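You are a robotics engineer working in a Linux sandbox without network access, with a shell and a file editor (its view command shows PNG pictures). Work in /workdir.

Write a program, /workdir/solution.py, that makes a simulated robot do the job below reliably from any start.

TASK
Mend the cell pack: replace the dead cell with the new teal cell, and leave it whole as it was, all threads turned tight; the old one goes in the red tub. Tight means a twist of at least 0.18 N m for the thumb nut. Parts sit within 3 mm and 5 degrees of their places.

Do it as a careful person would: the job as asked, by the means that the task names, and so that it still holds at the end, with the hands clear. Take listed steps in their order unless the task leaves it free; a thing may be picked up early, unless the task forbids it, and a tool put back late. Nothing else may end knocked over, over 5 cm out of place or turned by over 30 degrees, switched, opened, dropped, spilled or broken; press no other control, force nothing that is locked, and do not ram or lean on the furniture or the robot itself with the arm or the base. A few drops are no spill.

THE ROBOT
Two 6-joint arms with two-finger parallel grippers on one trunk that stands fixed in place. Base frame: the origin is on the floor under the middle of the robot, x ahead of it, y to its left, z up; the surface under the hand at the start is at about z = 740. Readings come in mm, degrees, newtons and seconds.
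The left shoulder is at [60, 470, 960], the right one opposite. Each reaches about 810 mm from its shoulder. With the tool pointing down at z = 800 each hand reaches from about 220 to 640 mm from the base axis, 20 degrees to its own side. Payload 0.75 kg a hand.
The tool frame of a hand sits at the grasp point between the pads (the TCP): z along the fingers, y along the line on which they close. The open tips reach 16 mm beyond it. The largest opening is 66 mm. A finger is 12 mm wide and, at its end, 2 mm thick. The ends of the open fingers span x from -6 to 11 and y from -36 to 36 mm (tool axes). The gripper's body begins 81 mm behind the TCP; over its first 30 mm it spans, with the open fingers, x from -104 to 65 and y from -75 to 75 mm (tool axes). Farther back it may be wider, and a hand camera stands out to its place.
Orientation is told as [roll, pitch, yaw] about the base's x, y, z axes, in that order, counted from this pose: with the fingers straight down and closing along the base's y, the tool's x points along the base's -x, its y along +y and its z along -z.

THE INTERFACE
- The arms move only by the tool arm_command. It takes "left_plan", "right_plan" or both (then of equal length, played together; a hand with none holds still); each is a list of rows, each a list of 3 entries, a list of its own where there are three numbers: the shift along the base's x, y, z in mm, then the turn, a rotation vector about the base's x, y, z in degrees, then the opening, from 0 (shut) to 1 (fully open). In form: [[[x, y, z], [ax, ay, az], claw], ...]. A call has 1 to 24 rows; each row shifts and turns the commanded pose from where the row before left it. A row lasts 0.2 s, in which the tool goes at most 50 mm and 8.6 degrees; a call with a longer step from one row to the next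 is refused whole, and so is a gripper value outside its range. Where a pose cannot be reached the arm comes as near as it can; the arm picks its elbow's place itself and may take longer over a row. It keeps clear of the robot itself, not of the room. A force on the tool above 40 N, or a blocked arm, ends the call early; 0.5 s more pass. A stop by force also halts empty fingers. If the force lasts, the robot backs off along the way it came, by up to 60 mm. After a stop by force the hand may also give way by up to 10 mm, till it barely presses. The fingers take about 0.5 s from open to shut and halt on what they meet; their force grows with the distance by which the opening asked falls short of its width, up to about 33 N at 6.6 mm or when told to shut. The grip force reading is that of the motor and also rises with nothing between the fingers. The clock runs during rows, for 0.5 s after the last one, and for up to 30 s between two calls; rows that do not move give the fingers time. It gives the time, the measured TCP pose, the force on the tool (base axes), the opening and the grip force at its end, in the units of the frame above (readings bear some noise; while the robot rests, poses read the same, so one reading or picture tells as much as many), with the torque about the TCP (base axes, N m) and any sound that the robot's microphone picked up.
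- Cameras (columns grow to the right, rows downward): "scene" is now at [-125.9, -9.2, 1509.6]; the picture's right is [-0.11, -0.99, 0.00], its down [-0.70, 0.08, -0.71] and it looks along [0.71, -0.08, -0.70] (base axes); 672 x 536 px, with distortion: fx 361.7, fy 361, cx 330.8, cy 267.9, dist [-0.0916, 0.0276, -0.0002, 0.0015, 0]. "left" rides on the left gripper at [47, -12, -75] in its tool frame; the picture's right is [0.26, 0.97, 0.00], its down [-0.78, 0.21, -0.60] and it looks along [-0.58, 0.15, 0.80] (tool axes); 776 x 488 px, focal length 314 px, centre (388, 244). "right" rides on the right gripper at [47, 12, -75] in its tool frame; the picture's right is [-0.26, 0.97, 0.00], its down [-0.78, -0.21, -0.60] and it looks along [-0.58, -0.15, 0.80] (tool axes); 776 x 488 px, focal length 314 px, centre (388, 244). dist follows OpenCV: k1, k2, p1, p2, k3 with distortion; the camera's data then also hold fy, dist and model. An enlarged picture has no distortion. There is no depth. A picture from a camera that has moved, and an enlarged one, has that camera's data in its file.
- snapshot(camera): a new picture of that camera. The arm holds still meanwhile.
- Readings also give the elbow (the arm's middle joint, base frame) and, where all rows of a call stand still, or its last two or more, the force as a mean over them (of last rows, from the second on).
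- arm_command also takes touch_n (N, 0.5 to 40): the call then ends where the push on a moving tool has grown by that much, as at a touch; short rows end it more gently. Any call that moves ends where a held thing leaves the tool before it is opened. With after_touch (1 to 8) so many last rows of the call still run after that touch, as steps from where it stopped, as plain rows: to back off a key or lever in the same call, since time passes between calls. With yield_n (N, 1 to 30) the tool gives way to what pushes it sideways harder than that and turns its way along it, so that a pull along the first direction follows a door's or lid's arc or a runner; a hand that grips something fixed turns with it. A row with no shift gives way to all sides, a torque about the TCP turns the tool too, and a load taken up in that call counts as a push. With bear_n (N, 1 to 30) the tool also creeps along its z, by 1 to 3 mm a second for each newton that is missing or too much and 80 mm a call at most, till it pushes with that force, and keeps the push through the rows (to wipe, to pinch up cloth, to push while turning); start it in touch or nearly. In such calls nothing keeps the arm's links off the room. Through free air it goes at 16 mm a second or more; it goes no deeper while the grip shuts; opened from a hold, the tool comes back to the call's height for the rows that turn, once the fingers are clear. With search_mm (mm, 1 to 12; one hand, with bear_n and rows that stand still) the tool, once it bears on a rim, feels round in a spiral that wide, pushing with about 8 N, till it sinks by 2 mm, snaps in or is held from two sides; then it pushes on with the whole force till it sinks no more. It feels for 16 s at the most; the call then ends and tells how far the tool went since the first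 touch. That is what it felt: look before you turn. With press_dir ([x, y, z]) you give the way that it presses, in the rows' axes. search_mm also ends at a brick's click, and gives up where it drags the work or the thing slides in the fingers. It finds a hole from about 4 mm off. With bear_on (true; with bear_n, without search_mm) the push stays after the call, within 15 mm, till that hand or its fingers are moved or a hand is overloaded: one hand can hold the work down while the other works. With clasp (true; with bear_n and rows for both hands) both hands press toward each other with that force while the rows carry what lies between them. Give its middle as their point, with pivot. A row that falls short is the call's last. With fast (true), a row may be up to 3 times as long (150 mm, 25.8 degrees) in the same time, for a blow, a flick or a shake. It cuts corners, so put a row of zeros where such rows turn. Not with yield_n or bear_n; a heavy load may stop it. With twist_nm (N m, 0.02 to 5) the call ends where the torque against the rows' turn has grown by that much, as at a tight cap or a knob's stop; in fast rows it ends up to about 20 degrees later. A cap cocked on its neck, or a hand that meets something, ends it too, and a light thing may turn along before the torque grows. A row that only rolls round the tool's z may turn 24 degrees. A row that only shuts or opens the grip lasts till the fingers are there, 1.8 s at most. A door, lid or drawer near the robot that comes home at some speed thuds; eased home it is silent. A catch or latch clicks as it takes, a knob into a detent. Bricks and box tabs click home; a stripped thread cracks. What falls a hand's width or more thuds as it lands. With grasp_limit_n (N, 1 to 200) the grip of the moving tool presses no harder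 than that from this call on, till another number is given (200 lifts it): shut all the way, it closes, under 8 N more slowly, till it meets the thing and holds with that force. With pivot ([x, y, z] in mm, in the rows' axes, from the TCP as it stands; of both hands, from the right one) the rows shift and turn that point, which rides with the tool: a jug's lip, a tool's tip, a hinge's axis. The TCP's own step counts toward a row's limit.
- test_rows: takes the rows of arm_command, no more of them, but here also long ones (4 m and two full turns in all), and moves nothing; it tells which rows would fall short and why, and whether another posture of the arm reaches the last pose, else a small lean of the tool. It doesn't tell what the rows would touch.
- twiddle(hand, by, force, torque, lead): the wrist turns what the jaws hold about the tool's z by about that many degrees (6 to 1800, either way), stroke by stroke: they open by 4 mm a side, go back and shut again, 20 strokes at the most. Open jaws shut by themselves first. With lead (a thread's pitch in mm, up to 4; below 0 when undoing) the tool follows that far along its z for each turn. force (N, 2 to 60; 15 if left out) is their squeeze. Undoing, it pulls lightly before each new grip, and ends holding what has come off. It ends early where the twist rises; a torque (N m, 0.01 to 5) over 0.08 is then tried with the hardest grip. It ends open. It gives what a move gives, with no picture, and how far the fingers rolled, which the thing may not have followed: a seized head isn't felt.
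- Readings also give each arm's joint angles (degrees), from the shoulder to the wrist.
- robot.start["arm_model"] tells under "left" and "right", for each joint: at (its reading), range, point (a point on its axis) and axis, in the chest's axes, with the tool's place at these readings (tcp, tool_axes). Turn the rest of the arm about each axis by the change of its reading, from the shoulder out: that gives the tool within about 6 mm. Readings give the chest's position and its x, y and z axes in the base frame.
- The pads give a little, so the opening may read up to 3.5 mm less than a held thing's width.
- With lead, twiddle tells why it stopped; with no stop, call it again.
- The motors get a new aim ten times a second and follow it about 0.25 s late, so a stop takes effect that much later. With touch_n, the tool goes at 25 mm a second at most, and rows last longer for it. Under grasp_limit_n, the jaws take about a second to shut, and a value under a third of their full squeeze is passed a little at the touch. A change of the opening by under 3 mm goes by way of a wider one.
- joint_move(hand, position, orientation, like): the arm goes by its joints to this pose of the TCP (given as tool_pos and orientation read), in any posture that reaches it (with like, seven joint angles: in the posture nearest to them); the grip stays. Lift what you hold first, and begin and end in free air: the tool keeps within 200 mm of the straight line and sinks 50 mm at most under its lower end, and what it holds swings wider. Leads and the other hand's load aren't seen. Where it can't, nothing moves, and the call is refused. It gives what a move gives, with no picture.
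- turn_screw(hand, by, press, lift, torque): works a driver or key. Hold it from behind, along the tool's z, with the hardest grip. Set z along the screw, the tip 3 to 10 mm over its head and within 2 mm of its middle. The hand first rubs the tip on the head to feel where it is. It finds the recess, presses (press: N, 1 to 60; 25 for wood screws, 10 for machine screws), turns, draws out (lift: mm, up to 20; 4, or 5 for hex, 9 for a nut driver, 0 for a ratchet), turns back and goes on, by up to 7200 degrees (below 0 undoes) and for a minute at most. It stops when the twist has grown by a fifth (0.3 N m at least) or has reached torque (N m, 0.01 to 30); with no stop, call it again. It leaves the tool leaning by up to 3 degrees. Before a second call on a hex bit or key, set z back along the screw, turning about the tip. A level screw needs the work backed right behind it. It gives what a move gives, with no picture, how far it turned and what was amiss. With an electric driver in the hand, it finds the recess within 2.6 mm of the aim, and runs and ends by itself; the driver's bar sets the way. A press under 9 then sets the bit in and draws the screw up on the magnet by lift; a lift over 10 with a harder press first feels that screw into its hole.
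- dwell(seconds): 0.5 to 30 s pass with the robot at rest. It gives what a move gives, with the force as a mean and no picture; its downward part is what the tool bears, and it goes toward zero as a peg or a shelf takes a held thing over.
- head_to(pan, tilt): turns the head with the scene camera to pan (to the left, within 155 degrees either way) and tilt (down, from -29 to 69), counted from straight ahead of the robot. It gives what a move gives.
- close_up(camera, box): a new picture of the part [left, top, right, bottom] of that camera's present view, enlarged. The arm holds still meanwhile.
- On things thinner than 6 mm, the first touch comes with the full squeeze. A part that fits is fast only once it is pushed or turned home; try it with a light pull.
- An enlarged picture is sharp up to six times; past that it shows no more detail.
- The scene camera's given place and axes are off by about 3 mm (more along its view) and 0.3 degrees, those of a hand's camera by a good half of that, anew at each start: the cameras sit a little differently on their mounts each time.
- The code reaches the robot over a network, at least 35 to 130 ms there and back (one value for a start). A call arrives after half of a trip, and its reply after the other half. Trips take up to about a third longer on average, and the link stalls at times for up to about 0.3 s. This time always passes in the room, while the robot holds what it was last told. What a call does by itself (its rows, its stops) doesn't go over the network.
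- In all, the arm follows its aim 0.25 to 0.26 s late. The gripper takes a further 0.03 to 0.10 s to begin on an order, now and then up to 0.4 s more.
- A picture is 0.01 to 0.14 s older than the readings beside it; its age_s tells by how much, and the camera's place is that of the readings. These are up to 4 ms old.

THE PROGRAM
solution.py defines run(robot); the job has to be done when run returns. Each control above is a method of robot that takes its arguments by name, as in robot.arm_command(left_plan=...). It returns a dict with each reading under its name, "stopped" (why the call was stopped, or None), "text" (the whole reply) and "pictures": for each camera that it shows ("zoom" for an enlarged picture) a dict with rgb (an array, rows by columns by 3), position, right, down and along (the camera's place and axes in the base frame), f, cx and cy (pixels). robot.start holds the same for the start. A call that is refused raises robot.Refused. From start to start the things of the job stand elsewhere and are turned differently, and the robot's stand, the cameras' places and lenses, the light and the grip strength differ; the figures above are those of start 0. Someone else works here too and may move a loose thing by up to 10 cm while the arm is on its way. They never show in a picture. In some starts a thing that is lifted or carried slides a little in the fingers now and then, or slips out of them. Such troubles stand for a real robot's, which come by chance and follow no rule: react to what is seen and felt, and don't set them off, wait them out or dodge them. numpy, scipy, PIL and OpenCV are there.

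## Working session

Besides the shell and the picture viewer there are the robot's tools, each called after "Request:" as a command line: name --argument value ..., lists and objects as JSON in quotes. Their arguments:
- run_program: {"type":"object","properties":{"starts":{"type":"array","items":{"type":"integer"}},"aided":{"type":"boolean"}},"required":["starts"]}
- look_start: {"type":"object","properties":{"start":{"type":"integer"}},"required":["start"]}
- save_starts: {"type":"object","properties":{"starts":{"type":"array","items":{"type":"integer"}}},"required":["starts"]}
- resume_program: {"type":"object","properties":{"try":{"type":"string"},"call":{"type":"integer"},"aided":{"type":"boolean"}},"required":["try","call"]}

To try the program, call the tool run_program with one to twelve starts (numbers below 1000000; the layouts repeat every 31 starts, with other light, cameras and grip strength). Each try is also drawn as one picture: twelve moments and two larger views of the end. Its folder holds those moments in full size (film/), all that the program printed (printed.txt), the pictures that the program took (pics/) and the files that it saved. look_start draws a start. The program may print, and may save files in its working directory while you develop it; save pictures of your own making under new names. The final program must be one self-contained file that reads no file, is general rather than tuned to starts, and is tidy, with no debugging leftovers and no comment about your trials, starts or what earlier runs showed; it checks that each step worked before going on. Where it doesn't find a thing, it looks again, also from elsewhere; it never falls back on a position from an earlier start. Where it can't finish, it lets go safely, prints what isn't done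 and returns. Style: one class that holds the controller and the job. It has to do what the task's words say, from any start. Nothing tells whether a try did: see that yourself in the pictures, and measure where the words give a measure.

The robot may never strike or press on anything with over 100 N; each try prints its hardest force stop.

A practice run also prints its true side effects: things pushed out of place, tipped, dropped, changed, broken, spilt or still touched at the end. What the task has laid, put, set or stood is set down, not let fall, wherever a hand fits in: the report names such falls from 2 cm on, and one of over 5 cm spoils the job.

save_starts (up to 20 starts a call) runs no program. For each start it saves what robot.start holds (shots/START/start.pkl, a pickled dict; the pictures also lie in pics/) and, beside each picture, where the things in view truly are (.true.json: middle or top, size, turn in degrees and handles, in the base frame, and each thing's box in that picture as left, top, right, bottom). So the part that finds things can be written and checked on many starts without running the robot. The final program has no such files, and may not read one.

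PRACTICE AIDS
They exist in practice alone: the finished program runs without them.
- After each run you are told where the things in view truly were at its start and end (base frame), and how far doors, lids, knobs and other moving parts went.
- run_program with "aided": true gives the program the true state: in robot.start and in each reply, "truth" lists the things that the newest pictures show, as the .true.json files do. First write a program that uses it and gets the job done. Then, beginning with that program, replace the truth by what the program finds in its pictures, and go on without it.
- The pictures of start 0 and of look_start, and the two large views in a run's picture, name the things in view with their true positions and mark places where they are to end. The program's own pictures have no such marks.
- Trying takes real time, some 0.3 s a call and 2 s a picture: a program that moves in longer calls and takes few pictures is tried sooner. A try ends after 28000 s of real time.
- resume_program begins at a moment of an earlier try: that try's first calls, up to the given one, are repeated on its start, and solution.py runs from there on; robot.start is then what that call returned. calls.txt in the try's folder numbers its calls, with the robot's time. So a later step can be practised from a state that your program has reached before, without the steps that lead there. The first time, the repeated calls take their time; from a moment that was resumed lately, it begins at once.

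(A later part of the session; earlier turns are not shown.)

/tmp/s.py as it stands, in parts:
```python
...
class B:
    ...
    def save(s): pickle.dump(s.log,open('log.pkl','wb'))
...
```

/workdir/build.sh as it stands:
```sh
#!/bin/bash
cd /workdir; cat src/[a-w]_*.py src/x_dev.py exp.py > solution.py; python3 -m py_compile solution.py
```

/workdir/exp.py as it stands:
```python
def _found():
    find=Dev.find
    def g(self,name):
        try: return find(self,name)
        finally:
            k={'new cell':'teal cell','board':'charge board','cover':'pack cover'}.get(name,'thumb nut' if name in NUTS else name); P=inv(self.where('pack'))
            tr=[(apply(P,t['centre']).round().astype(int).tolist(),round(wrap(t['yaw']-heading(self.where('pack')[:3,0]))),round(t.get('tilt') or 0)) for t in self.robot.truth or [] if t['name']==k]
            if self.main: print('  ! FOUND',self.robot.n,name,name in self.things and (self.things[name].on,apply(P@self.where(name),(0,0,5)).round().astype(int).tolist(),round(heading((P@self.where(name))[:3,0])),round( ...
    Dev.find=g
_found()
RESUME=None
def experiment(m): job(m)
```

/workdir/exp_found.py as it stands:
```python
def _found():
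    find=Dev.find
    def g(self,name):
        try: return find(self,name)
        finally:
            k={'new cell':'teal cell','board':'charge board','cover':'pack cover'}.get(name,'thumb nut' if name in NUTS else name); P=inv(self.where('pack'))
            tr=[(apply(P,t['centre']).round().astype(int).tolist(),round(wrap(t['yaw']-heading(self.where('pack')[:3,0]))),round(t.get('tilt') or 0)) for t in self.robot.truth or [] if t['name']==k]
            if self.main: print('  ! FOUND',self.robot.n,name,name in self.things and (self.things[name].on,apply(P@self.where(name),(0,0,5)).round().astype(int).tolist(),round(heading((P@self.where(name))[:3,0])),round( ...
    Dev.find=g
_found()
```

Request:
run_program --starts '[32563,856730,476082,791322,961358,256079,662335,55798,918241,162410,118079,380760]'

```text
start 32563: the program ran to its end; ended at 930 s after 466 calls; force stops 0; side effects: none; picture: runs/058_start32563/film.png
truly, at the start (base frame, mm): cell pack base middle [526.0, 211.0, 794.0], turned -68.0 degrees; teal cell middle [501.0, 271.0, 785.0], turned -68.0 degrees; teal cell middle [511.0, 247.0, 785.0], turned -68.0 degrees; teal cell middle [521.0, 223.0, 785.0], turned -68.0 degrees; teal cell middle [580.0, 25.0, 772.0], turned 15.0 degrees; teal cell middle [540.0, 175.0, 785.0], turned -68.0 degrees; teal cell middle [550.0, 151.0, 785.0], turned -68.0 degrees; cell spacer middle [526.0, 211.0, 805.0], turned -68.0 degrees; charge board middle [525.0, 211.0, 823.0], turned -68.0 degrees; pack cover middle [526.0, 211.0, 832.0], turned -68.0 degrees; thumb nut middle [489.0, 300.0, 844.0], turned -68.0 degrees; thumb nut middle [562.0, 122.0, 844.0], turned -68.0 degrees; dead cell middle [531.0, 199.0, 785.0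], turned -68.0 degrees; red tub top [447.0, -20.0, 744.0], turned 59.0 degrees; reject tub middle [447.0, -20.0, 757.0], turned 59.0 degrees; turbine casing middle [412.0, 525.0, 762.0], turned -180.0 degrees
truly, at the end (base frame, mm): cell pack base middle [525.0, 211.0, 794.0], turned -67.0 degrees; teal cell middle [500.0, 271.0, 785.0], turned -67.0 degrees; teal cell middle [510.0, 247.0, 785.0], turned -67.0 degrees; teal cell middle [520.0, 224.0, 785.0], turned -67.0 degrees; teal cell middle [530.0, 200.0, 785.0], turned 80.0 degrees; teal cell middle [540.0, 176.0, 785.0], turned -67.0 degrees; teal cell middle [550.0, 152.0, 785.0], turned -67.0 degrees; cell spacer middle [525.0, 212.0, 805.0], turned -67.0 degrees; charge board middle [524.0, 212.0, 823.0], turned -67.0 degrees; pack cover middle [525.0, 212.0, 832.0], turned -67.0 degrees; thumb nut middle [487.0, 300.0, 844.0], turned 178.0 degrees; thumb nut middle [562.0, 123.0, 844.0], turned -170.0 degrees; dead cell middle [460.0, -24.0, 753.0], turned 77.0 degrees; red tub top [447.0, -20.0, 744.0], turned 59.0 degrees; spacer ring middle [387.0, 632.0, 760.0], turned -90.0 degrees; turbine casing middle [412.0, 525.0, 762.0], turned -180.0 degrees
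The pack is mended.

start 856730: the program ran to its end; ended at 1034 s after 493 calls; force stops 0; side effects: none; picture: runs/058_start856730/film.png
truly, at the start (base frame, mm): cell pack base middle [442.0, 135.0, 794.0], turned -95.0 degrees; teal cell middle [448.0, 200.0, 785.0], turned -95.0 degrees; teal cell middle [445.0, 174.0, 785.0], turned -95.0 degrees; teal cell middle [443.0, 148.0, 785.0], turned -95.0 degrees; teal cell middle [527.0, -71.0, 772.0], turned -83.0 degrees; teal cell middle [438.0, 96.0, 785.0], turned -95.0 degrees; teal cell middle [436.0, 70.0, 785.0], turned -95.0 degrees; cell spacer middle [442.0, 135.0, 805.0], turned -95.0 degrees; charge board middle [441.0, 135.0, 823.0], turned -95.0 degrees; pack cover middle [442.0, 135.0, 832.0], turned -95.0 degrees; thumb nut middle [451.0, 231.0, 844.0], turned -95.0 degrees; thumb nut middle [433.0, 40.0, 844.0], turned -95.0 degrees; dead cell middle [441.0, 122.0, 785.0], turned -95.0 degrees; red tub top [382.0, -178.0, 744.0], turned -90.0 degrees; reject tub middle [382.0, -178.0, 757.0], turned -90.0 degrees; cell holder middle [537.0, -178.0, 750.0], turned -90.0 degrees
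truly, at the end (base frame, mm): cell pack base middle [442.0, 135.0, 794.0], turned -95.0 degrees; teal cell middle [448.0, 199.0, 785.0], turned -95.0 degrees; teal cell middle [446.0, 173.0, 785.0], turned -95.0 degrees; teal cell middle [443.0, 148.0, 785.0], turned -95.0 degrees; teal cell middle [441.0, 122.0, 785.0], turned 8.0 degrees; teal cell middle [439.0, 96.0, 785.0], turned -95.0 degrees; teal cell middle [436.0, 70.0, 785.0], turned -95.0 degrees; cell spacer middle [442.0, 135.0, 805.0], turned -95.0 degrees; charge board middle [441.0, 135.0, 823.0], turned -95.0 degrees; pack cover middle [442.0, 135.0, 832.0], turned -95.0 degrees; thumb nut middle [451.0, 231.0, 844.0], turned 171.0 degrees; thumb nut middle [434.0, 39.0, 844.0], turned 180.0 degrees; dead cell middle [392.0, -189.0, 753.0], turned 15.0 degrees; red tub top [382.0, -178.0, 744.0], turned -90.0 degrees; spacer ring middle [337.0, 582.0, 760.0], turned -90.0 degrees; turbine casing middle [362.0, 475.0, 762.0], turned 180.0 degrees
the cover is not where it was; trying again
The pack is mended.

start 476082: the program ran to its end; ended at 472 s after 218 calls; force stops 0; side effects: none; picture: runs/058_start476082/film.png
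truly, at the start (base frame, mm): cell pack base middle [453.0, 52.0, 794.0], turned -89.0 degrees; teal cell middle [451.0, 117.0, 785.0], turned -89.0 degrees; teal cell middle [452.0, 91.0, 785.0], turned -89.0 degrees; teal cell middle [452.0, 65.0, 785.0], turned -89.0 degrees; teal cell middle [565.0, -54.0, 772.0], turned 152.0 degrees; teal cell middle [454.0, 13.0, 785.0], turned -89.0 degrees; teal cell middle [454.0, -13.0, 785.0], turned -89.0 degrees; cell spacer middle [453.0, 52.0, 805.0], turned -89.0 degrees; charge board middle [452.0, 52.0, 823.0], turned -89.0 degrees; pack cover middle [453.0, 52.0, 832.0], turned -89.0 degrees; thumb nut middle [451.0, 148.0, 844.0], turned -89.0 degrees; thumb nut middle [455.0, -44.0, 844.0], turned -89.0 degrees; dead cell middle [453.0, 39.0, 785.0], turned -89.0 degrees; red tub top [382.0, -228.0, 744.0], turned -90.0 degrees; reject tub middle [382.0, -228.0, 757.0], turned -90.0 degrees; turbine casing middle [362.0, 425.0, 762.0], turned 180.0 degrees
truly, at the end (base frame, mm): cell pack base middle [374.0, 139.0, 794.0], turned -89.0 degrees; teal cell middle [373.0, 204.0, 785.0], turned -89.0 degrees; teal cell middle [373.0, 178.0, 785.0], turned -89.0 degrees; teal cell middle [374.0, 152.0, 785.0], turned -89.0 degrees; teal cell middle [293.0, 132.0, 772.0], turned -171.0 degrees; teal cell middle [375.0, 100.0, 785.0], turned -89.0 degrees; teal cell middle [376.0, 74.0, 785.0], turned -89.0 degrees; cell spacer middle [374.0, 139.0, 805.0], turned -89.0 degrees; charge board middle [374.0, 139.0, 823.0], turned -89.0 degrees; pack cover middle [375.0, 139.0, 846.0], turned -89.0 degrees; thumb nut middle [578.0, 326.0, 747.0], turned -95.0 degrees; thumb nut middle [295.0, -19.0, 747.0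], turned 169.0 degrees; dead cell middle [374.0, 126.0, 785.0], turned -89.0 degrees; red tub top [382.0, -228.0, 744.0], turned -90.0 degrees; spacer ring middle [337.0, 532.0, 760.0], turned -90.0 degrees; spacer ring middle [395.0, 532.0, 760.0], turned -90.0 degrees
the cover has slipped from the fingers; trying again
Stopped: the cover is nowhere to be seen. Not done: take off the cover; take off the board; put the dead cell in the tub; fit the new cell; fit the board; fit the cover; fit the first nut; tighten the first nut; fit the second nut; tighten the second nut; put the pack back; clear the hands.

start 791322: the program ran to its end; ended at 812 s after 407 calls; force stops 0; side effects: none; picture: runs/058_start791322/film.png
truly, at the start (base frame, mm): cell pack base middle [472.0, 326.0, 794.0], turned -145.0 degrees; teal cell middle [525.0, 363.0, 785.0], turned -145.0 degrees; teal cell middle [504.0, 348.0, 785.0], turned -145.0 degrees; teal cell middle [483.0, 333.0, 785.0], turned -145.0 degrees; teal cell middle [317.0, 151.0, 772.0], turned -109.0 degrees; teal cell middle [440.0, 303.0, 785.0], turned -145.0 degrees; teal cell middle [419.0, 288.0, 785.0], turned -145.0 degrees; cell spacer middle [472.0, 326.0, 805.0], turned -145.0 degrees; charge board middle [472.0, 326.0, 823.0], turned -145.0 degrees; pack cover middle [472.0, 326.0, 832.0], turned -145.0 degrees; thumb nut middle [551.0, 381.0, 844.0], turned -145.0 degrees; thumb nut middle [394.0, 270.0, 844.0], turned -145.0 degrees; dead cell middle [462.0, 318.0, 785.0], turned -145.0 degrees; red tub top [414.0, -71.0, 744.0], turned -105.0 degrees; reject tub middle [414.0, -71.0, 757.0], turned -105.0 degrees; cell holder middle [537.0, -78.0, 750.0], turned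 -90.0 degrees
truly, at the end (base frame, mm): cell pack base middle [475.0, 328.0, 794.0], turned -144.0 degrees; teal cell middle [528.0, 366.0, 785.0], turned -144.0 degrees; teal cell middle [507.0, 351.0, 785.0], turned -144.0 degrees; teal cell middle [486.0, 335.0, 785.0], turned -144.0 degrees; teal cell middle [465.0, 320.0, 785.0], turned -11.0 degrees; teal cell middle [444.0, 305.0, 785.0], turned -144.0 degrees; teal cell middle [422.0, 290.0, 785.0], turned -144.0 degrees; cell spacer middle [475.0, 327.0, 805.0], turned -144.0 degrees; charge board middle [475.0, 328.0, 823.0], turned -144.0 degrees; pack cover middle [476.0, 328.0, 832.0], turned -144.0 degrees; thumb nut middle [553.0, 384.0, 844.0], turned 127.0 degrees; thumb nut middle [397.0, 272.0, 844.0], turned -158.0 degrees; dead cell middle [425.0, -83.0, 753.0], turned -108.0 degrees; red tub top [414.0, -71.0, 744.0], turned -105.0 degrees; turbine casing middle [362.0, 575.0, 762.0], turned 180.0 degrees; spacer ring middle [337.0, 682.0, 760.0], turned -90.0 degrees
The pack is mended.

start 961358: the program ran to its end; ended at 952 s after 451 calls; force stops 0; side effects: none; picture: runs/058_start961358/film.png
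truly, at the start (base frame, mm): cell pack base middle [455.0, 97.0, 794.0], turned -117.0 degrees; teal cell middle [485.0, 154.0, 785.0], turned -117.0 degrees; teal cell middle [473.0, 131.0, 785.0], turned -117.0 degrees; teal cell middle [461.0, 108.0, 785.0], turned -117.0 degrees; teal cell middle [622.0, 148.0, 772.0], turned -23.0 degrees; teal cell middle [437.0, 62.0, 785.0], turned -117.0 degrees; teal cell middle [425.0, 39.0, 785.0], turned -117.0 degrees; cell spacer middle [455.0, 97.0, 805.0], turned -117.0 degrees; charge board middle [455.0, 97.0, 823.0], turned -117.0 degrees; pack cover middle [455.0, 97.0, 832.0], turned -117.0 degrees; thumb nut middle [499.0, 182.0, 844.0], turned -117.0 degrees; thumb nut middle [411.0, 11.0, 844.0], turned -117.0 degrees; dead cell middle [449.0, 85.0, 785.0], turned -117.0 degrees; red tub top [382.0, -128.0, 744.0], turned -90.0 degrees; reject tub middle [382.0, -128.0, 757.0], turned -90.0 degrees; cell holder middle [537.0, -128.0, 750.0], turned -90.0 degrees
truly, at the end (base frame, mm): cell pack base middle [455.0, 98.0, 794.0], turned -117.0 degrees; teal cell middle [484.0, 156.0, 785.0], turned -117.0 degrees; teal cell middle [473.0, 132.0, 785.0], turned -117.0 degrees; teal cell middle [461.0, 109.0, 785.0], turned -117.0 degrees; teal cell middle [449.0, 87.0, 785.0], turned -15.0 degrees; teal cell middle [437.0, 63.0, 785.0], turned -117.0 degrees; teal cell middle [425.0, 40.0, 785.0], turned -117.0 degrees; cell spacer middle [455.0, 98.0, 805.0], turned -117.0 degrees; charge board middle [454.0, 98.0, 823.0], turned -117.0 degrees; pack cover middle [455.0, 98.0, 832.0], turned -117.0 degrees; thumb nut middle [499.0, 183.0, 844.0], turned -173.0 degrees; thumb nut middle [411.0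, 12.0, 844.0], turned -54.0 degrees; dead cell middle [384.0, -148.0, 753.0], turned 179.0 degrees; red tub top [382.0, -128.0, 744.0], turned -90.0 degrees; turbine casing middle [362.0, 525.0, 762.0], turned 180.0 degrees; spacer ring middle [337.0, 632.0, 760.0], turned -90.0 degrees
The pack is mended.

start 256079: the program ran to its end; ended at 943 s after 452 calls; force stops 0; side effects: none; picture: runs/058_start256079/film.png
truly, at the start (base frame, mm): cell pack base middle [465.0, 160.0, 794.0], turned -62.0 degrees; teal cell middle [435.0, 217.0, 785.0], turned -62.0 degrees; teal cell middle [447.0, 194.0, 785.0], turned -62.0 degrees; teal cell middle [459.0, 171.0, 785.0], turned -62.0 degrees; teal cell middle [668.0, 84.0, 772.0], turned -92.0 degrees; teal cell middle [484.0, 125.0, 785.0], turned -62.0 degrees; teal cell middle [496.0, 102.0, 785.0], turned -62.0 degrees; cell spacer middle [465.0, 160.0, 805.0], turned -62.0 degrees; charge board middle [465.0, 160.0, 823.0], turned -62.0 degrees; pack cover middle [465.0, 160.0, 832.0], turned -62.0 degrees; thumb nut middle [420.0, 245.0, 844.0], turned -62.0 degrees; thumb nut middle [510.0, 75.0, 844.0], turned -62.0 degrees; dead cell middle [471.0, 148.0, 785.0], turned -62.0 degrees; red tub top [432.0, -128.0, 744.0], turned -90.0 degrees; reject tub middle [432.0, -128.0, 757.0], turned -90.0 degrees; cell holder middle [587.0, -128.0, 750.0], turned -90.0 degrees
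truly, at the end (base frame, mm): cell pack base middle [466.0, 161.0, 794.0], turned -62.0 degrees; teal cell middle [436.0, 218.0, 785.0], turned -62.0 degrees; teal cell middle [448.0, 195.0, 785.0], turned -62.0 degrees; teal cell middle [460.0, 173.0, 785.0], turned -62.0 degrees; teal cell middle [472.0, 150.0, 785.0], turned -12.0 degrees; teal cell middle [485.0, 127.0, 785.0], turned -62.0 degrees; teal cell middle [497.0, 104.0, 785.0], turned -62.0 degrees; cell spacer middle [467.0, 161.0, 805.0], turned -62.0 degrees; charge board middle [465.0, 161.0, 823.0], turned -62.0 degrees; pack cover middle [466.0, 160.0, 832.0], turned -62.0 degrees; thumb nut middle [421.0, 246.0, 844.0], turned -76.0 degrees; thumb nut middle [512.0, 77.0, 844.0], turned -109.0 degrees; dead cell middle [445.0, -150.0, 753.0], turned 11.0 degrees; red tub top [432.0, -128.0, 744.0], turned -90.0 degrees; spacer ring middle [387.0, 632.0, 760.0], turned -90.0 degrees; turbine casing middle [412.0, 525.0, 762.0], turned 180.0 degrees
The pack is mended.

start 662335: the program ran to its end; ended at 906 s after 459 calls; force stops 0; side effects: none; picture: runs/058_start662335/film.png
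truly, at the start (base frame, mm): cell pack base middle [434.0, 171.0, 794.0], turned -37.0 degrees; teal cell middle [382.0, 210.0, 785.0], turned -37.0 degrees; teal cell middle [403.0, 194.0, 785.0], turned -37.0 degrees; teal cell middle [424.0, 179.0, 785.0], turned -37.0 degrees; teal cell middle [466.0, 25.0, 772.0], turned -141.0 degrees; teal cell middle [465.0, 147.0, 785.0], turned -37.0 degrees; teal cell middle [486.0, 132.0, 785.0], turned -37.0 degrees; cell spacer middle [434.0, 171.0, 805.0], turned -37.0 degrees; charge board middle [434.0, 170.0, 823.0], turned -37.0 degrees; pack cover middle [434.0, 171.0, 832.0], turned -37.0 degrees; thumb nut middle [357.0, 228.0, 844.0], turned -37.0 degrees; thumb nut middle [511.0, 113.0, 844.0], turned -37.0 degrees; dead cell middle [444.0, 163.0, 785.0], turned -37.0 degrees; red tub top [382.0, -78.0, 744.0], turned -90.0 degrees; reject tub middle [382.0, -78.0, 757.0], turned -90.0 degrees; cell holder middle [537.0, -78.0, 750.0], turned -90.0 degrees
truly, at the end (base frame, mm): cell pack base middle [434.0, 173.0, 794.0], turned -37.0 degrees; teal cell middle [382.0, 211.0, 785.0], turned -37.0 degrees; teal cell middle [403.0, 196.0, 785.0], turned -37.0 degrees; teal cell middle [423.0, 180.0, 785.0], turned -37.0 degrees; teal cell middle [444.0, 165.0, 785.0], turned -137.0 degrees; teal cell middle [465.0, 150.0, 785.0], turned -37.0 degrees; teal cell middle [486.0, 134.0, 785.0], turned -36.0 degrees; cell spacer middle [434.0, 173.0, 805.0], turned -37.0 degrees; charge board middle [434.0, 172.0, 823.0], turned -36.0 degrees; pack cover middle [435.0, 173.0, 832.0], turned -36.0 degrees; thumb nut middle [357.0, 230.0, 844.0], turned 79.0 degrees; thumb nut middle [511.0, 116.0, 844.0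], turned 150.0 degrees; dead cell middle [397.0, -108.0, 753.0], turned 72.0 degrees; red tub top [382.0, -78.0, 744.0], turned -90.0 degrees; turbine casing middle [362.0, 575.0, 762.0], turned 180.0 degrees; spacer ring middle [337.0, 682.0, 760.0], turned -90.0 degrees
The pack is mended.

start 55798: the program ran to its end; ended at 979 s after 484 calls; force stops 0; side effects: none; picture: runs/058_start55798/film.png
truly, at the start (base frame, mm): cell pack base middle [421.0, 50.0, 794.0], turned -57.0 degrees; teal cell middle [386.0, 105.0, 785.0], turned -57.0 degrees; teal cell middle [400.0, 83.0, 785.0], turned -57.0 degrees; teal cell middle [414.0, 61.0, 785.0], turned -57.0 degrees; teal cell middle [531.0, -105.0, 772.0], turned 59.0 degrees; teal cell middle [442.0, 17.0, 785.0], turned -57.0 degrees; teal cell middle [456.0, -5.0, 785.0], turned -57.0 degrees; cell spacer middle [421.0, 50.0, 805.0], turned -57.0 degrees; charge board middle [421.0, 50.0, 823.0], turned -57.0 degrees; pack cover middle [421.0, 50.0, 832.0], turned -57.0 degrees; thumb nut middle [369.0, 131.0, 844.0], turned -57.0 degrees; thumb nut middle [473.0, -31.0, 844.0], turned -57.0 degrees; dead cell middle [428.0, 39.0, 785.0], turned -57.0 degrees; red tub top [382.0, -228.0, 744.0], turned -90.0 degrees; reject tub middle [382.0, -228.0, 757.0], turned -90.0 degrees; cell holder middle [537.0, -228.0, 750.0], turned -90.0 degrees
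truly, at the end (base frame, mm): cell pack base middle [423.0, 52.0, 794.0], turned -57.0 degrees; teal cell middle [387.0, 107.0, 785.0], turned -57.0 degrees; teal cell middle [402.0, 85.0, 785.0], turned -57.0 degrees; teal cell middle [416.0, 63.0, 785.0], turned -57.0 degrees; teal cell middle [430.0, 42.0, 785.0], turned 62.0 degrees; teal cell middle [444.0, 20.0, 785.0], turned -57.0 degrees; teal cell middle [459.0, -2.0, 785.0], turned -57.0 degrees; cell spacer middle [423.0, 53.0, 805.0], turned -57.0 degrees; charge board middle [423.0, 53.0, 823.0], turned -57.0 degrees; pack cover middle [424.0, 52.0, 832.0], turned -57.0 degrees; thumb nut middle [370.0, 133.0, 844.0], turned 16.0 degrees; thumb nut middle [476.0, -28.0, 844.0], turned -101.0 degrees; dead cell middle [388.0, -232.0, 753.0], turned 25.0 degrees; red tub top [382.0, -228.0, 744.0], turned -90.0 degrees; spacer ring middle [337.0, 532.0, 760.0], turned -90.0 degrees; spacer ring middle [395.0, 532.0, 760.0], turned -90.0 degrees
the board is not where it was; trying again
The pack is mended.

start 918241: the program ran to its end; ended at 989 s after 470 calls; force stops 0; side effects: none; picture: runs/058_start918241/film.png
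truly, at the start (base frame, mm): cell pack base middle [377.0, 39.0, 794.0], turned -76.0 degrees; teal cell middle [361.0, 102.0, 785.0], turned -76.0 degrees; teal cell middle [367.0, 77.0, 785.0], turned -76.0 degrees; teal cell middle [373.0, 52.0, 785.0], turned -76.0 degrees; teal cell middle [548.0, -15.0, 772.0], turned -95.0 degrees; teal cell middle [386.0, 1.0, 785.0], turned -76.0 degrees; teal cell middle [392.0, -24.0, 785.0], turned -76.0 degrees; cell spacer middle [377.0, 39.0, 805.0], turned -76.0 degrees; charge board middle [376.0, 39.0, 823.0], turned -76.0 degrees; pack cover middle [377.0, 39.0, 832.0], turned -76.0 degrees; thumb nut middle [353.0, 132.0, 844.0], turned -76.0 degrees; thumb nut middle [400.0, -54.0, 844.0], turned -76.0 degrees; dead cell middle [380.0, 26.0, 785.0], turned -76.0 degrees; red tub top [382.0, -228.0, 744.0], turned -90.0 degrees; reject tub middle [382.0, -228.0, 757.0], turned -90.0 degrees; cell holder middle [537.0, -228.0, 750.0], turned -90.0 degrees
truly, at the end (base frame, mm): cell pack base middle [378.0, 41.0, 794.0], turned -75.0 degrees; teal cell middle [361.0, 104.0, 785.0], turned -75.0 degrees; teal cell middle [368.0, 79.0, 785.0], turned -75.0 degrees; teal cell middle [374.0, 54.0, 785.0], turned -75.0 degrees; teal cell middle [381.0, 29.0, 785.0], turned -57.0 degrees; teal cell middle [388.0, 4.0, 785.0], turned -75.0 degrees; teal cell middle [394.0, -22.0, 785.0], turned -75.0 degrees; cell spacer middle [378.0, 42.0, 805.0], turned -75.0 degrees; charge board middle [377.0, 41.0, 823.0], turned -76.0 degrees; pack cover middle [378.0, 41.0, 832.0], turned -76.0 degrees; thumb nut middle [353.0, 134.0, 844.0], turned -157.0 degrees; thumb nut middle [402.0, -52.0, 844.0], turned -48.0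 degrees; dead cell middle [379.0, -221.0, 753.0], turned 23.0 degrees; red tub top [382.0, -228.0, 744.0], turned -90.0 degrees; spacer ring middle [337.0, 532.0, 760.0], turned -90.0 degrees; spacer ring middle [395.0, 532.0, 760.0], turned -90.0 degrees
the first nut is not where it was; trying again
The pack is mended.

start 162410: the program ran to its end; ended at 975 s after 486 calls; force stops 0; side effects: none; picture: runs/058_start162410/film.png
truly, at the start (base frame, mm): cell pack base middle [591.0, 226.0, 794.0], turned -75.0 degrees; teal cell middle [574.0, 289.0, 785.0], turned -75.0 degrees; teal cell middle [581.0, 263.0, 785.0], turned -75.0 degrees; teal cell middle [587.0, 238.0, 785.0], turned -75.0 degrees; teal cell middle [514.0, -69.0, 772.0], turned -140.0 degrees; teal cell middle [601.0, 188.0, 785.0], turned -75.0 degrees; teal cell middle [608.0, 163.0, 785.0], turned -75.0 degrees; cell spacer middle [591.0, 226.0, 805.0], turned -75.0 degrees; charge board middle [590.0, 226.0, 823.0], turned -75.0 degrees; pack cover middle [591.0, 226.0, 832.0], turned -75.0 degrees; thumb nut middle [566.0, 318.0, 844.0], turned -75.0 degrees; thumb nut middle [616.0, 133.0, 844.0], turned -75.0 degrees; dead cell middle [594.0, 213.0, 785.0], turned -75.0 degrees; red tub top [432.0, -28.0, 744.0], turned -90.0 degrees; reject tub middle [432.0, -28.0, 757.0], turned -90.0 degrees; cell holder middle [587.0, -28.0, 750.0], turned -90.0 degrees
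truly, at the end (base frame, mm): cell pack base middle [592.0, 230.0, 794.0], turned -74.0 degrees; teal cell middle [575.0, 292.0, 785.0], turned -74.0 degrees; teal cell middle [582.0, 267.0, 785.0], turned -74.0 degrees; teal cell middle [589.0, 243.0, 785.0], turned -74.0 degrees; teal cell middle [596.0, 218.0, 785.0], turned -109.0 degrees; teal cell middle [603.0, 193.0, 785.0], turned -74.0 degrees; teal cell middle [610.0, 168.0, 785.0], turned -74.0 degrees; cell spacer middle [592.0, 230.0, 805.0], turned -74.0 degrees; charge board middle [592.0, 229.0, 823.0], turned -74.0 degrees; pack cover middle [593.0, 230.0, 832.0], turned -74.0 degrees; thumb nut middle [566.0, 322.0, 844.0], turned -144.0 degrees; thumb nut middle [618.0, 138.0, 844.0], turned -145.0 degrees; dead cell middle [433.0, -51.0, 753.0], turned -5.0 degrees; red tub top [432.0, -28.0, 744.0], turned -90.0 degrees; turbine casing middle [412.0, 625.0, 762.0], turned 180.0 degrees; spacer ring middle [387.0, 732.0, 760.0], turned -90.0 degrees
the left hand has met something; trying again
The pack is mended.

start 118079: the program ran to its end; ended at 978 s after 447 calls; force stops 0; side effects: none; picture: runs/058_start118079/film.png
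truly, at the start (base frame, mm): cell pack base middle [522.0, 136.0, 794.0], turned -93.0 degrees; teal cell middle [526.0, 201.0, 785.0], turned -93.0 degrees; teal cell middle [524.0, 175.0, 785.0], turned -93.0 degrees; teal cell middle [523.0, 149.0, 785.0], turned -93.0 degrees; teal cell middle [671.0, -154.0, 772.0], turned 57.0 degrees; teal cell middle [519.0, 97.0, 785.0], turned -93.0 degrees; teal cell middle [518.0, 71.0, 785.0], turned -93.0 degrees; cell spacer middle [522.0, 136.0, 805.0], turned -93.0 degrees; charge board middle [521.0, 136.0, 823.0], turned -93.0 degrees; pack cover middle [522.0, 136.0, 832.0], turned -93.0 degrees; thumb nut middle [528.0, 232.0, 844.0], turned -93.0 degrees; thumb nut middle [516.0, 40.0, 844.0], turned -93.0 degrees; dead cell middle [521.0, 123.0, 785.0], turned -93.0 degrees; red tub top [531.0, -73.0, 744.0], turned -9.0 degrees; reject tub middle [531.0, -73.0, 757.0], turned -9.0 degrees; cell holder middle [587.0, -228.0, 750.0], turned -90.0 degrees
truly, at the end (base frame, mm): cell pack base middle [523.0, 137.0, 794.0], turned -93.0 degrees; teal cell middle [526.0, 202.0, 785.0], turned -93.0 degrees; teal cell middle [525.0, 176.0, 785.0], turned -93.0 degrees; teal cell middle [523.0, 150.0, 785.0], turned -93.0 degrees; teal cell middle [522.0, 125.0, 785.0], turned 33.0 degrees; teal cell middle [521.0, 98.0, 785.0], turned -93.0 degrees; teal cell middle [519.0, 72.0, 785.0], turned -93.0 degrees; cell spacer middle [522.0, 138.0, 805.0], turned -93.0 degrees; charge board middle [523.0, 137.0, 823.0], turned -93.0 degrees; pack cover middle [523.0, 137.0, 832.0], turned -93.0 degrees; thumb nut middle [528.0, 233.0, 844.0], turned 129.0 degrees; thumb nut middle [518.0, 41.0, 844.0], turned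 -143.0 degrees; dead cell middle [538.0, -87.0, 753.0], turned -129.0 degrees; red tub top [531.0, -73.0, 744.0], turned -9.0 degrees; spacer ring middle [387.0, 532.0, 760.0], turned -90.0 degrees; spacer ring middle [445.0, 532.0, 760.0], turned -90.0 degrees
The pack is mended.

start 380760: the program ran to its end; ended at 1028 s after 511 calls; force stops 0; side effects: none; picture: runs/058_start380760/film.png
truly, at the start (base frame, mm): cell pack base middle [560.0, 164.0, 794.0], turned -124.0 degrees; teal cell middle [596.0, 218.0, 785.0], turned -124.0 degrees; teal cell middle [581.0, 196.0, 785.0], turned -124.0 degrees; teal cell middle [567.0, 175.0, 785.0], turned -124.0 degrees; teal cell middle [694.0, -72.0, 772.0], turned -179.0 degrees; teal cell middle [538.0, 132.0, 785.0], turned -124.0 degrees; teal cell middle [523.0, 110.0, 785.0], turned -124.0 degrees; cell spacer middle [560.0, 164.0, 805.0], turned -124.0 degrees; charge board middle [559.0, 164.0, 823.0], turned -124.0 degrees; pack cover middle [560.0, 164.0, 832.0], turned -124.0 degrees; thumb nut middle [613.0, 243.0, 844.0], turned -124.0 degrees; thumb nut middle [506.0, 84.0, 844.0], turned -124.0 degrees; dead cell middle [552.0, 153.0, 785.0], turned -124.0 degrees; red tub top [510.0, -36.0, 744.0], turned 10.0 degrees; reject tub middle [510.0, -36.0, 757.0], turned 10.0 degrees
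truly, at the end (base frame, mm): cell pack base middle [559.0, 165.0, 794.0], turned -124.0 degrees; teal cell middle [596.0, 218.0, 785.0], turned -124.0 degrees; teal cell middle [581.0, 197.0, 785.0], turned -124.0 degrees; teal cell middle [567.0, 175.0, 785.0], turned -124.0 degrees; teal cell middle [553.0, 154.0, 785.0], turned 68.0 degrees; teal cell middle [538.0, 132.0, 785.0], turned -124.0 degrees; teal cell middle [523.0, 111.0, 785.0], turned -124.0 degrees; cell spacer middle [559.0, 164.0, 805.0], turned -124.0 degrees; charge board middle [559.0, 164.0, 823.0], turned -124.0 degrees; pack cover middle [560.0, 165.0, 832.0], turned -124.0 degrees; thumb nut middle [613.0, 244.0, 844.0], turned 138.0 degrees; thumb nut middle [505.0, 85.0, 844.0], turned 154.0 degrees; dead cell middle [536.0, -47.0, 753.0], turned -108.0 degrees; red tub top [510.0, -36.0, 744.0], turned 10.0 degrees; spacer ring middle [437.0, 582.0, 760.0], turned -90.0 degrees; turbine casing middle [462.0, 475.0, 762.0], turned -180.0 degrees
the new cell has slipped from the fingers; trying again
the board is not where it was; trying again
The pack is mended.
```

```bash
cd /workdir && ls runs/058_start476082/pics/*.png | tail -42 | xargs -n1 basename | tr '\n' ' '; echo; sed -n 160,180p runs/058_start476082/calls.txt | tr '\n' ';'; cat src/d_then_find.py
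```

```text
058_right.png 062_right.png 064_right.png 070_right.png 073_right.png 076_right.png 083_right.png 091_left.png 127_zoom.png 129_zoom.png 132_left.png 136_left.png 142_left.png 147_left.png 179_zoom.png 181_zoom.png 184_left.png 188_left.png 194_left.png 198_left.png 210_left.png 213_scene.png 214_zoom.png 215_zoom.png 217_scene.png 218_zoom.png 219_zoom.png 221_scene.png 222_zoom.png 223_zoom.png 225_scene.png 226_zoom.png 227_zoom.png 229_left.png 231_left.png 233_left.png 235_left.png 241_right.png 243_right.png 245_right.png 247_right.png 252_left.png 
160 375.6 s arm_command;161 377.3 s arm_command;162 377.4 s snapshot;163 378.9 s arm_command;164 381.1 s arm_command;165 383.3 s arm_command;166 383.3 s snapshot;167 385.8 s arm_command;168 387.1 s arm_command;169 388.5 s arm_command;170 389.9 s arm_command;171 391.6 s arm_command;172 394.4 s arm_command;173 395.5 s arm_command;174 396.5 s arm_command;175 398.9 s arm_command;176 400.2 s arm_command;177 400.3 s snapshot;178 407.8 s arm_command;179 408.8 s head_to;180 408.9 s snapshot;
    # ------------------------------------------------------------ finding

    def covered(self, view, names, margin):
        """Where these things cover the picture."""
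        frames = {name: inv(self.eye(view)) @ self.where(name) for name in names}
        return silhouette(view, [apply(frame, cloud([solid], 4 if solid[0] else 300))
                                 for name, frame in frames.items() for solid in self.things[name].solids], margin)

    def guesses(self, view, name):
        """For each patch of a thing's colour and size, the poses that it may have; the likeliest first."""
        eye, found = self.eye(view), []
        lookalikes = {"pack", "good cells", *NUTS} - {name} if name in ROUND else ()
        unexplained = ~self.covered(view, lookalikes, 2)
        for rank, (colour, middle, length, width) in enumerate(KINDS[name].patches):
            for spots in blobs(coloured(view, colour) & unexplained):
                rays, poses, misfit = sight_lines(view, spots) @ eye[:3, :3].T, [], np.inf
                for rest in KINDS[name].rests:
                    at = apply(rest, middle)
                    flat = eye[:2, 3] + rays[:, :2] * (TABLE + at[2] - eye[2, 3]) / np.minimum(rays[:, 2:], -0.01)
                    centre, sides, angle = cv2.minAreaRect(flat.astype(np.float32))
                    angle += 90 * (sides[1] > sides[0])
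                    turns = (0, 90) if name == "tub" else (0, 180)
                    poses += [yawed(angle + turn, centre + (TABLE,)) @ pose(-at * (1, 1, 0)) @ rest for turn in turns]
                    misfit = norm(np.log((np.sort(sides) + 1) / (width, length)))
                if misfit < 0.75 and 200 < poses[0][0, 3] < 850:
                    found.append((misfit + 0.5 * rank, poses))
        return [poses for _, poses in sorted(found, key=lambda guess: guess[0])]

    def recognise(self, view, name, poses, before):
        """Whether a thing shows near one of these poses, from two sides once a hand is calibrated.

        Of poses that fit alike, it is taken to have the one that is level and turned as it was before.
        """
        slant = 3 if name in LONG else 1
        spread = [7, 7, 0.01, 0.01, 0.01, 5] if name in ("pack", "tub") else [7, 7, 4, slant, slant, 5]
        liking = [1 + 0.4 * abs(place[2, 2]) + 0.1 * place[:, 0] @ before[:, 0] for place in poses]
        merits, shares = np.zeros((2, len(poses)))
        if view.camera == "scene":
            view = self.zoom(poses[0][:3, 3] + (0, 0, 30), 330)
        for side in range(2 if self.main else 1):
            view = self.look_at(self.main, poses[0][:3, 3], 60) if side else view
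            for i, place in enumerate(poses):
                self.note(name, None, place, spread)
                result = self.learn(view, name, self.tracer(view, name), np.inf)
                merits[i], shares[i] = merits[i] + result.merit * result.share, result.share
            if shares.max() < 0.55:
                return False
        self.note(name, None, poses[np.argmax(merits * liking)], spread)
        return self.see(view, name, 0.55)

    def search(self, name, point):
        """Pictures to seek a thing in: of the point where a small one was, from the head, from the hands."""
        if self.main and name in ROUND:
            yield self.look_at(self.main, point)
        for pan, width in ((10, 1150), (0, 700), (32, 700), (-25, 1150)):
            self.make_way()
            self.turn_head(pan, 50)
            yield self.zoom(apply(self.camera_pose(self.head), (0, 0, 1000)), width)
        for hand, bearing in itertools.product(HANDS, (20, 45, 0, 65)):
            shoulder = self.arms[hand].shoulder
            yield self.look_at(hand, apply(yawed(-bearing * np.sign(shoulder[1]), shoulder), (520, 0, 0)))

    def is_on_pack(self, name):
        """Whether a part is seen at, or a little above, its place on the pack."""
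        if norm(self.off_place(name)[:2]) > (90 if name in LONG else 40):
            return False
        self.note(name, None, pose(), [1] * 6)
        view = self.look_at(self.main, apply(self.where("pack"), self.places[name][:3, 3]))
        self.see(view, "pack", stray=NUDGED)
        self.note(name, "pack", self.places[name], [0.5, 0.5, 2, 0.5, 0.5, 0.5])
        return self.see(view, name, 0.7, [6, 6, 8, 4, 4, 4] if name in LONG else [1, 1, 8, 1, 3, 1])

    def tub_is_filled(self):
        """Whether something yellower than the tub shows within its rim, to the head or else to the hand."""
        def shows(view):
            if not self.see(view, "tub", stray=NUDGED):
                return False
            rim = apply(inv(self.eye(view)) @ self.where("tub"), cloud([block("red", 57, 47, 34, 34)], 300))
            _, green, blue = np.log(cv2.GaussianBlur(view.smooth, (0, 0), 2)[silhouette(view, [rim], 0)] + 10).T
            return np.mean(green - blue > np.median(green - blue) + 0.18) > 0.01

        self.make_way()
        point = self.where("tub")[:3, 3]
        return shows(self.zoom(point, 330)) or shows(self.look_at(self.main, point))

    def find(self, name):
        """Find a thing where it belongs, or else search the table for it."""
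        before = self.where(name) if self.main else np.zeros((4, 4))
        if name == "dead cell" and self.tub_is_filled():
            del self.things[name]
        elif not (name in self.places and self.is_on_pack(name)
                  or any(self.recognise(view, name, poses, before) for view in self.search(name, before[:3, 3])
                         for poses in self.guesses(view, name)[:4])):
            raise RuntimeError("the %s is nowhere to be seen" % name)

    def on_map(self, view, image, height=0):
        """What a picture has at each square of the map, so far above the table."""
        ahead = apply(inv(self.eye(view)), MAP + (0, 0, height))
        seen, values = in_sight(view, ahead), np.zeros((len(MAP),) + image.shape[2:], image.dtype)
        values[seen] = image[tuple(pixels(view, ahead[seen]).round().astype(int).T[::-1])]
        return values

    def bare_table(self, view):
        """Where a picture shows bare table or known things, where it shows known things, and where it is even."""
        logs = np.log(view.smooth + 10)
        even = morph(logs.mean(2), cv2.MORPH_GRADIENT, 1) < 0.07
        known = self.covered(view, self.things, 6)
        around = (norm(MAP - self.where("pack")[:3, 3], axis=1) < 170) & self.on_map(view, even & ~known)
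        tones = cv2.GaussianBlur(logs - np.median(self.on_map(view, logs)[around], 0), (0, 0), 1)
        bare = even & (norm(tones - tones.mean(2, keepdims=True), axis=2) < 0.065) & (tones.mean(2) > -0.6)
        return larger(morph(~larger(~(bare | known), 90), cv2.MORPH_OPEN, 2), 3000), known, even

    def map_table(self):
        """Map from the head where the table is free or hidden, and how high all else on it can be."""
        view = self.zoom(self.where("pack")[:3, 3], 1200)
        bare, known, even = self.bare_table(view)
        self.ground = self.on_map(view, bare)
        self.unseen = self.on_map(view, known) & (self.obstacles().query(MAP, distance_upper_bound=15)[0] > 14)
        level = bare | larger(morph(~larger(~even, 90), cv2.MORPH_OPEN, 10), 5000)
        standing, points = np.ones(len(MAP), bool), []
        for height in range(0, 260, 10):
            standing &= self.on_map(view, ~level, height)
            points.append(MAP[standing] + (0, 0, height))
        self.clutter = cKDTree(np.concatenate(points))

    def map_hidden(self, view):
        bare, known, _ = self.bare_table(view)
        self.unseen &= ~self.on_map(view, bare & ~known)

    def tealness(self, view):
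        """For each socket, the evidence that its cell is teal."""
        eye = inv(self.eye(view))
        bodies = [(eye @ self.where(name), thing.solids) for name, thing in self.things.items()]
        scores = []
        for x in SOCKETS:
            axis = apply(eye @ self.where("pack"), np.linspace((x, 0, 0), (x, 0, 78), 80))
            depth, colour = cast(bodies, axis)
            hits = apply(inv(eye @ self.where("pack")), axis * np.minimum(depth, 2)[:, None])
            shows = in_sight(view, axis) & (colour == COLOUR["teal"]).all(1) & (np.abs(hits[:, 0] - x) < 10)
            red, green, _ = np.log(sample(view.smooth, pixels(view, axis)) + 10).T
            scores.append(list((green - red)[shows]))
        return scores

    def confirm(self, view, name):
        """Bring the place of a thing up to date, and give how far it was off. The head looks if this view fails."""
        before, stray, least = self.where(name), NUDGED, 0.5
        if self.things[name].on == "pack":
            self.confirm(view, "pack")
            stray, least = [1, 1, 4, 1, 2, 0], 0.4
        else:
            self.loosen(name, [1, 1, 0, 0, 0, 0.5])
        seen = self.see(view, name, least, stray) or self.see(self.zoom(before[:3, 3], 400), name, least, stray)
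        shift = norm(gap(self.where(name), before)[:3])
        if not seen or shift > 18 and self.things[name].on is None:
            raise Mishap("the %s is not where it was" % name, name)
        return shift

    def check_grip(self, view, name):
        """Measure how a thing now sits in the fingers; whether it was seen there."""
        self.loosen(name, [1, 1, 1, 2, 2, 2])
        return self.see(view, name, 0.45, SLIPPED)

    def check_poles(self, view, name):
        """Make sure of the end taken for a lying cell's top: only the plus end has a teal shoulder."""
        cell = inv(self.eye(view)) @ self.where(name)
        shoulder = [apply(cell @ yawed(heading(inv(cell)[:3, 3]) + side * angle), (7.5, 0, 64))
                    for side in (-1, 1) for angle in range(95, 126, 5)]
        red, green, _ = np.log(sample(view.smooth, pixels(view, np.array(shoulder))) + 10).T
        if np.mean(green - red) < 0.25:
            self.note(name, None, self.where(name) @ END_FOR_END, [1] * 6)
            raise Mishap("the %s lies the other way round" % name)
```

```bash
cd /workdir && python3 - <<'E'
from PIL import Image
d='runs/058_start476082/pics/'
a=Image.open(d+'210_left.png').convert('RGB'); b=Image.open(d+'215_zoom.png').convert('RGB'); b=b.resize((int(b.width*488/b.height),488))
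im=Image.new('RGB',(a.width+b.width,488)); im.paste(a,(0,0)); im.paste(b,(a.width,0)); im.save('/tmp/a.png')
E
sed -n '/    def make_view/,$p' src/d_state.py; sed -n '/^def fit/,/^def [a-z_]*(/p' src/c_vision.py
```

```text
    def make_view(self, camera, picture):
        view = SimpleNamespace(camera=camera, given=self.camera_pose(picture), f=picture["f"],
                               centre=np.array([picture["cx"], picture["cy"]]) - 0.5,
                               smooth=cv2.GaussianBlur(np.asarray(picture["rgb"], np.float32), (0, 0), 0.8))
        if "dist" in picture:
            lens = np.array([[view.f, 0, view.centre[0]], [0, picture["fy"], view.centre[1]], [0, 0, 1]])
            ideal = np.array([[view.f, 0, view.centre[0]], [0, view.f, view.centre[1]], [0, 0, 1]])
            view.smooth = cv2.undistort(view.smooth, lens, np.array(picture["dist"], float), None, ideal)
        shapes = []
        for hand in HANDS:
            tool, opening = self.where(hand), self.reading[hand + "_opening"]
            shapes += [apply(tool, finger) for hull in FINGER_HULLS for finger in on_fingers(hull, opening)]
            if hand != camera:
                forearm = np.r_[apply(tool, (0, 0, -WRIST)) + JOINT, self.reading[hand + "_elbow"] + JOINT]
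                shapes += [apply(tool, PALM), forearm]
        view.hidden = silhouette(view, [apply(inv(self.eye(view)), shape) for shape in shapes], 6)
        return view

    def eye(self, view):
        """The true pose of the camera that has just taken this view."""
        if view.camera == "scene":
            return view.given @ nudge(self.state[self.slots["scene"]])
        hand = view.camera
        return self.where(hand) @ nudge(self.state[self.slots[hand, "mount"]]) @ self.arms[hand].mount

    def learn(self, view, name, trace, least, stray=None):
        """Fit an outline; if at least this share of it matches, the state takes the result in.

        `stray` is the spread by which the thing may have been moved unnoticed.
        """
        def measure():
            return inv(self.eye(view)) @ self.where(name)

        rates = self.rates(measure)
        floor = np.diag(np.square(FIT_FLOOR))
        doubts = [rates @ self.doubt @ rates.T + floor]
        doubts += [doubts[0] + self.covariance(name, stray)] if stray else []
        result = fit(view, measure(), doubts, trace) or SimpleNamespace(merit=0, share=0)
        if result.share < least:
            return result
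        if result.doubt is not doubts[0]:
            self.loosen(name, stray)
        shared, doubt = self.doubt @ rates.T, result.doubt
        gain, kept = shared @ inv(doubt), floor @ inv(doubt) @ own_gap(result.frame, measure())
        for _ in range(3):
            self.state += shared @ np.linalg.solve(doubt - 0.99 * floor, own_gap(result.frame, measure()) - kept)
        self.doubt -= gain @ (doubt - inv(inv(doubt) + result.knowledge)) @ gain.T
        self.doubt = (self.doubt + self.doubt.T) / 2
        return result

    def tracer(self, view, name):
        """A function that gives the outline of a thing, with all that is on it, for a pose and spacing."""
        back, eye = inv(self.where(name)), inv(self.eye(view))
        own, others = [], []
        for other, thing in self.things.items():
            if name in (other, thing.on):
                own.append((back @ self.where(other), thing.solids))
            else:
                others.append((eye @ self.where(other), thing.solids))
        return lambda frame, spacing: outline(view, frame, own, others, spacing)

    def see(self, view, name, least=0.5, stray=None):
        """Whether the thing shows near where it is expected; what is known of it is brought up to date."""
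        return self.learn(view, name, self.tracer(view, name), least, stray).share >= least

    def see_fingers(self, view):
        """Learn from the fingers' outlines how the camera sits on the hand."""
        opening = self.reading[view.camera + "_opening"]
        lines = np.concatenate(on_fingers(FINGER_LINES, opening))
        insides = np.repeat(on_fingers(np.array([PAD, 3, 0]), opening), 20 * len(FINGER_LINES), 0)
        points = np.concatenate([np.linspace(a, b, 20) for a, b in lines])
        directions = np.repeat(lines[:, 1] - lines[:, 0], 20, 0)
        keys = colour_key(np.array([COLOUR["black"]]), np.array([COLOUR["steel"]])).repeat(len(points), 0)

        def trace(frame, _):
            normals = across(view, frame, points, directions)
            outward = pixels(view, apply(frame, points)) - pixels(view, apply(frame, insides))
            normals *= np.sign((normals * outward).sum(1, keepdims=True))
            return SimpleNamespace(points=points, normals=normals, keys=keys)

        self.learn(view, view.camera, trace, 0.7)
def fit(view, expected, doubts, trace):
    """The best fit of an outline near the expected pose, or None if too little of it shows.

    As long as the fit is poor, the search widens from one of these covariances to the next.
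    """
    marks = trace(expected, 8)
    if len(marks.points) < 8:
        return None
    rates = pixel_rates(view, expected, marks.points, marks.normals)
    random = np.random.default_rng(0)
    some = random.permutation(len(marks.points))[:200]
    marks = SimpleNamespace(points=marks.points[some], normals=marks.normals[some], keys=marks.keys[some])
    best = fine_fit(view, expected, trace, expected, doubts[0])
    for doubt in doubts:
        unsure = np.sqrt(np.mean(((rates @ doubt) * rates).sum(1)))
        for _ in range(4 if unsure > 5 else 1):
            if best and best.share > 0.93:
                return best
            start = rough_fit(view, expected, marks, doubt, np.clip(unsure / 3, 2, 8), random)
            other = fine_fit(view, start, trace, expected, doubt)
            if other and (not best or other.merit > best.merit * (1 if doubt is doubts[0] else 1.15)):
                best = other
    return best


# ---------------------------------------------------------------- colours in pictures

def morph(mask, operation, radius):
```

View /tmp/a.png

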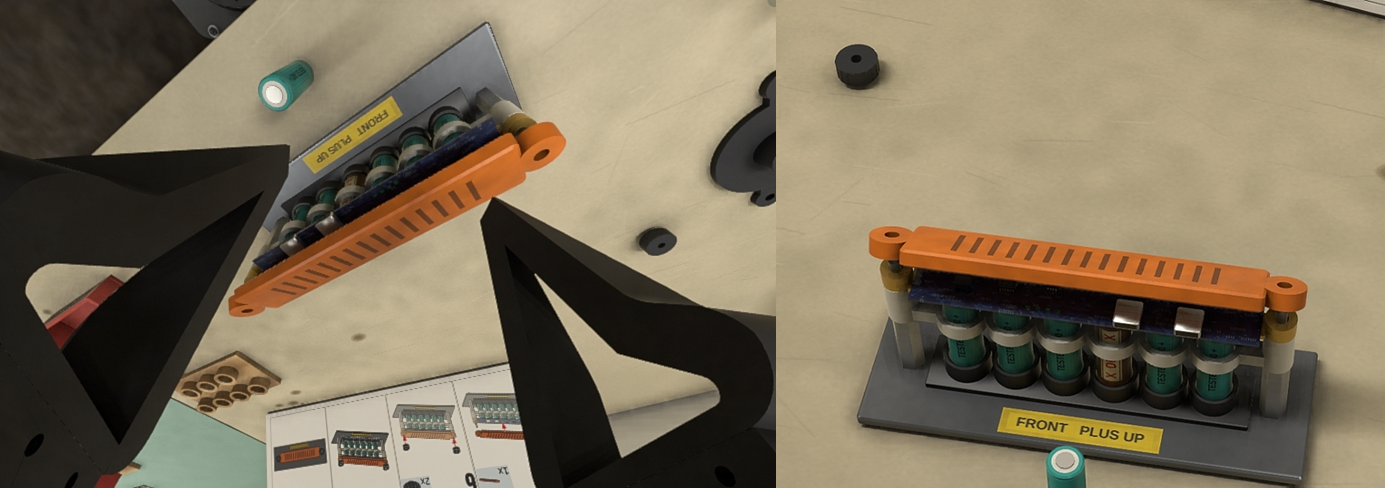

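```bash
cd /workdir && cat exp_drop.py exp_loop.py; (cat exp_found.py; echo "RESUME=None"; echo "def experiment(m): job(m,0,8)") > exp.py; ./build.sh
```

```text
RESUME=None
def experiment(m):
    rng=np.random.default_rng(int(abs(m.robot.start['left_tool_pos'][0])*10+abs(m.robot.start['right_tool_pos'][1])*1000)+SEED)
    plan={int(s):float(rng.uniform(.15,1.7)) for s in rng.choice(STEPS,NDROP,replace=False)}; print('PLAN',plan,_os.getcwd())
    follow=Dev.follow; st={}
    def f(self,hand,path,free=True,**o):
        name=self.held(hand)
        if name and self.at in plan:
            st.setdefault(self.at,self.where(hand)[:3,3])
            for i,q in enumerate(path):
                d=self.true_tool(hand,q)[0][:3,3]-st[self.at]; T=self.true_tool(hand,q)[0]
                up=aloft(T,self.load(hand))[2,3]-st[self.at][2]
                if d[2]/max(up,1)+norm(d[:2])/130>plan[self.at]:
                    del plan[self.at]; follow(self,hand,path[:i+1],free,**o)
                    print('  ! DROP',name,'at',self.where(name)[:3,3].round(),'in pack',(inv(self.where('pack'))@self.where(name))[:3,3].round())
                    self.robot.arm_command(**{hand+'_plan':[[[0,0,0],[0,0,0],(self.reading[hand+'_opening']+4)/66]]*5})
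                    self.grip(hand,0); print('  ! no drop'); path=path[i:]; break
        return follow(self,hand,path,free,**o)
    Dev.follow=f
    find=Dev.find
    def g(self,name):
        try: return find(self,name)
        finally:
            k={'new cell':'teal cell','board':'charge board','cover':'pack cover'}.get(name,'thumb nut' if name in NUTS else name); P=inv(self.where('pack'))
            tr=[(apply(P,t['centre']).round().tolist(),round(t.get('tilt') or 0)) for t in self.robot.truth or [] if t['name']==k]
            print('  ! FOUND',name,name in self.things and (self.things[name].on,(P@self.where(name))[:3,3].round().tolist(),round(tilt(self.where(name)))),'true',[t for t in tr if k!='teal cell' or abs(t[0][2]-45)>2 or abs(t[0][1])>3])
    Dev.find=g
    job(m)
RESUME=None
def experiment(m):
    rng=np.random.default_rng(int(abs(m.robot.start['left_tool_pos'][0])*10+abs(m.robot.start['right_tool_pos'][1])*1000)+SEED)
    follow=Dev.follow; st={}
    def f(self,hand,path,free=True,**o):
        name=self.held(hand)
        if name=='board' and 'at' in st:
            st.setdefault('p',self.where(hand)[:3,3])
            for i,q in enumerate(path):
                T=self.true_tool(hand,q)[0]; d=T[:3,3]-st['p']
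                up=aloft(T,self.load(hand))[2,3]-st['p'][2]
                if d[2]/max(up,1)+norm(d[:2])/100>st['at']:
                    st.clear(); follow(self,hand,path[:i+1],free,**o)
                    print('  ! DROP',self.robot.n,self.off_place(name).round())
                    self.robot.arm_command(**{hand+'_plan':[[[0,0,0],[0,0,0],(self.reading[hand+'_opening']+4)/66]]*5})
                    self.grip(hand,0); print('  ! no drop'); path=path[i:]; break
        return follow(self,hand,path,free,**o)
    Dev.follow=f
    job(m,0,7)
    for k in range(NLOOP):
        st.clear(); st['at']=float(rng.uniform(.6,1.5))
        m.mark('off'); m.persist(m.take_off,'board'); st.clear()
        if k<NLOOP-1: m.mark('on'); m.persist(m.put_on,'board')
        m.truth('charge board')
```

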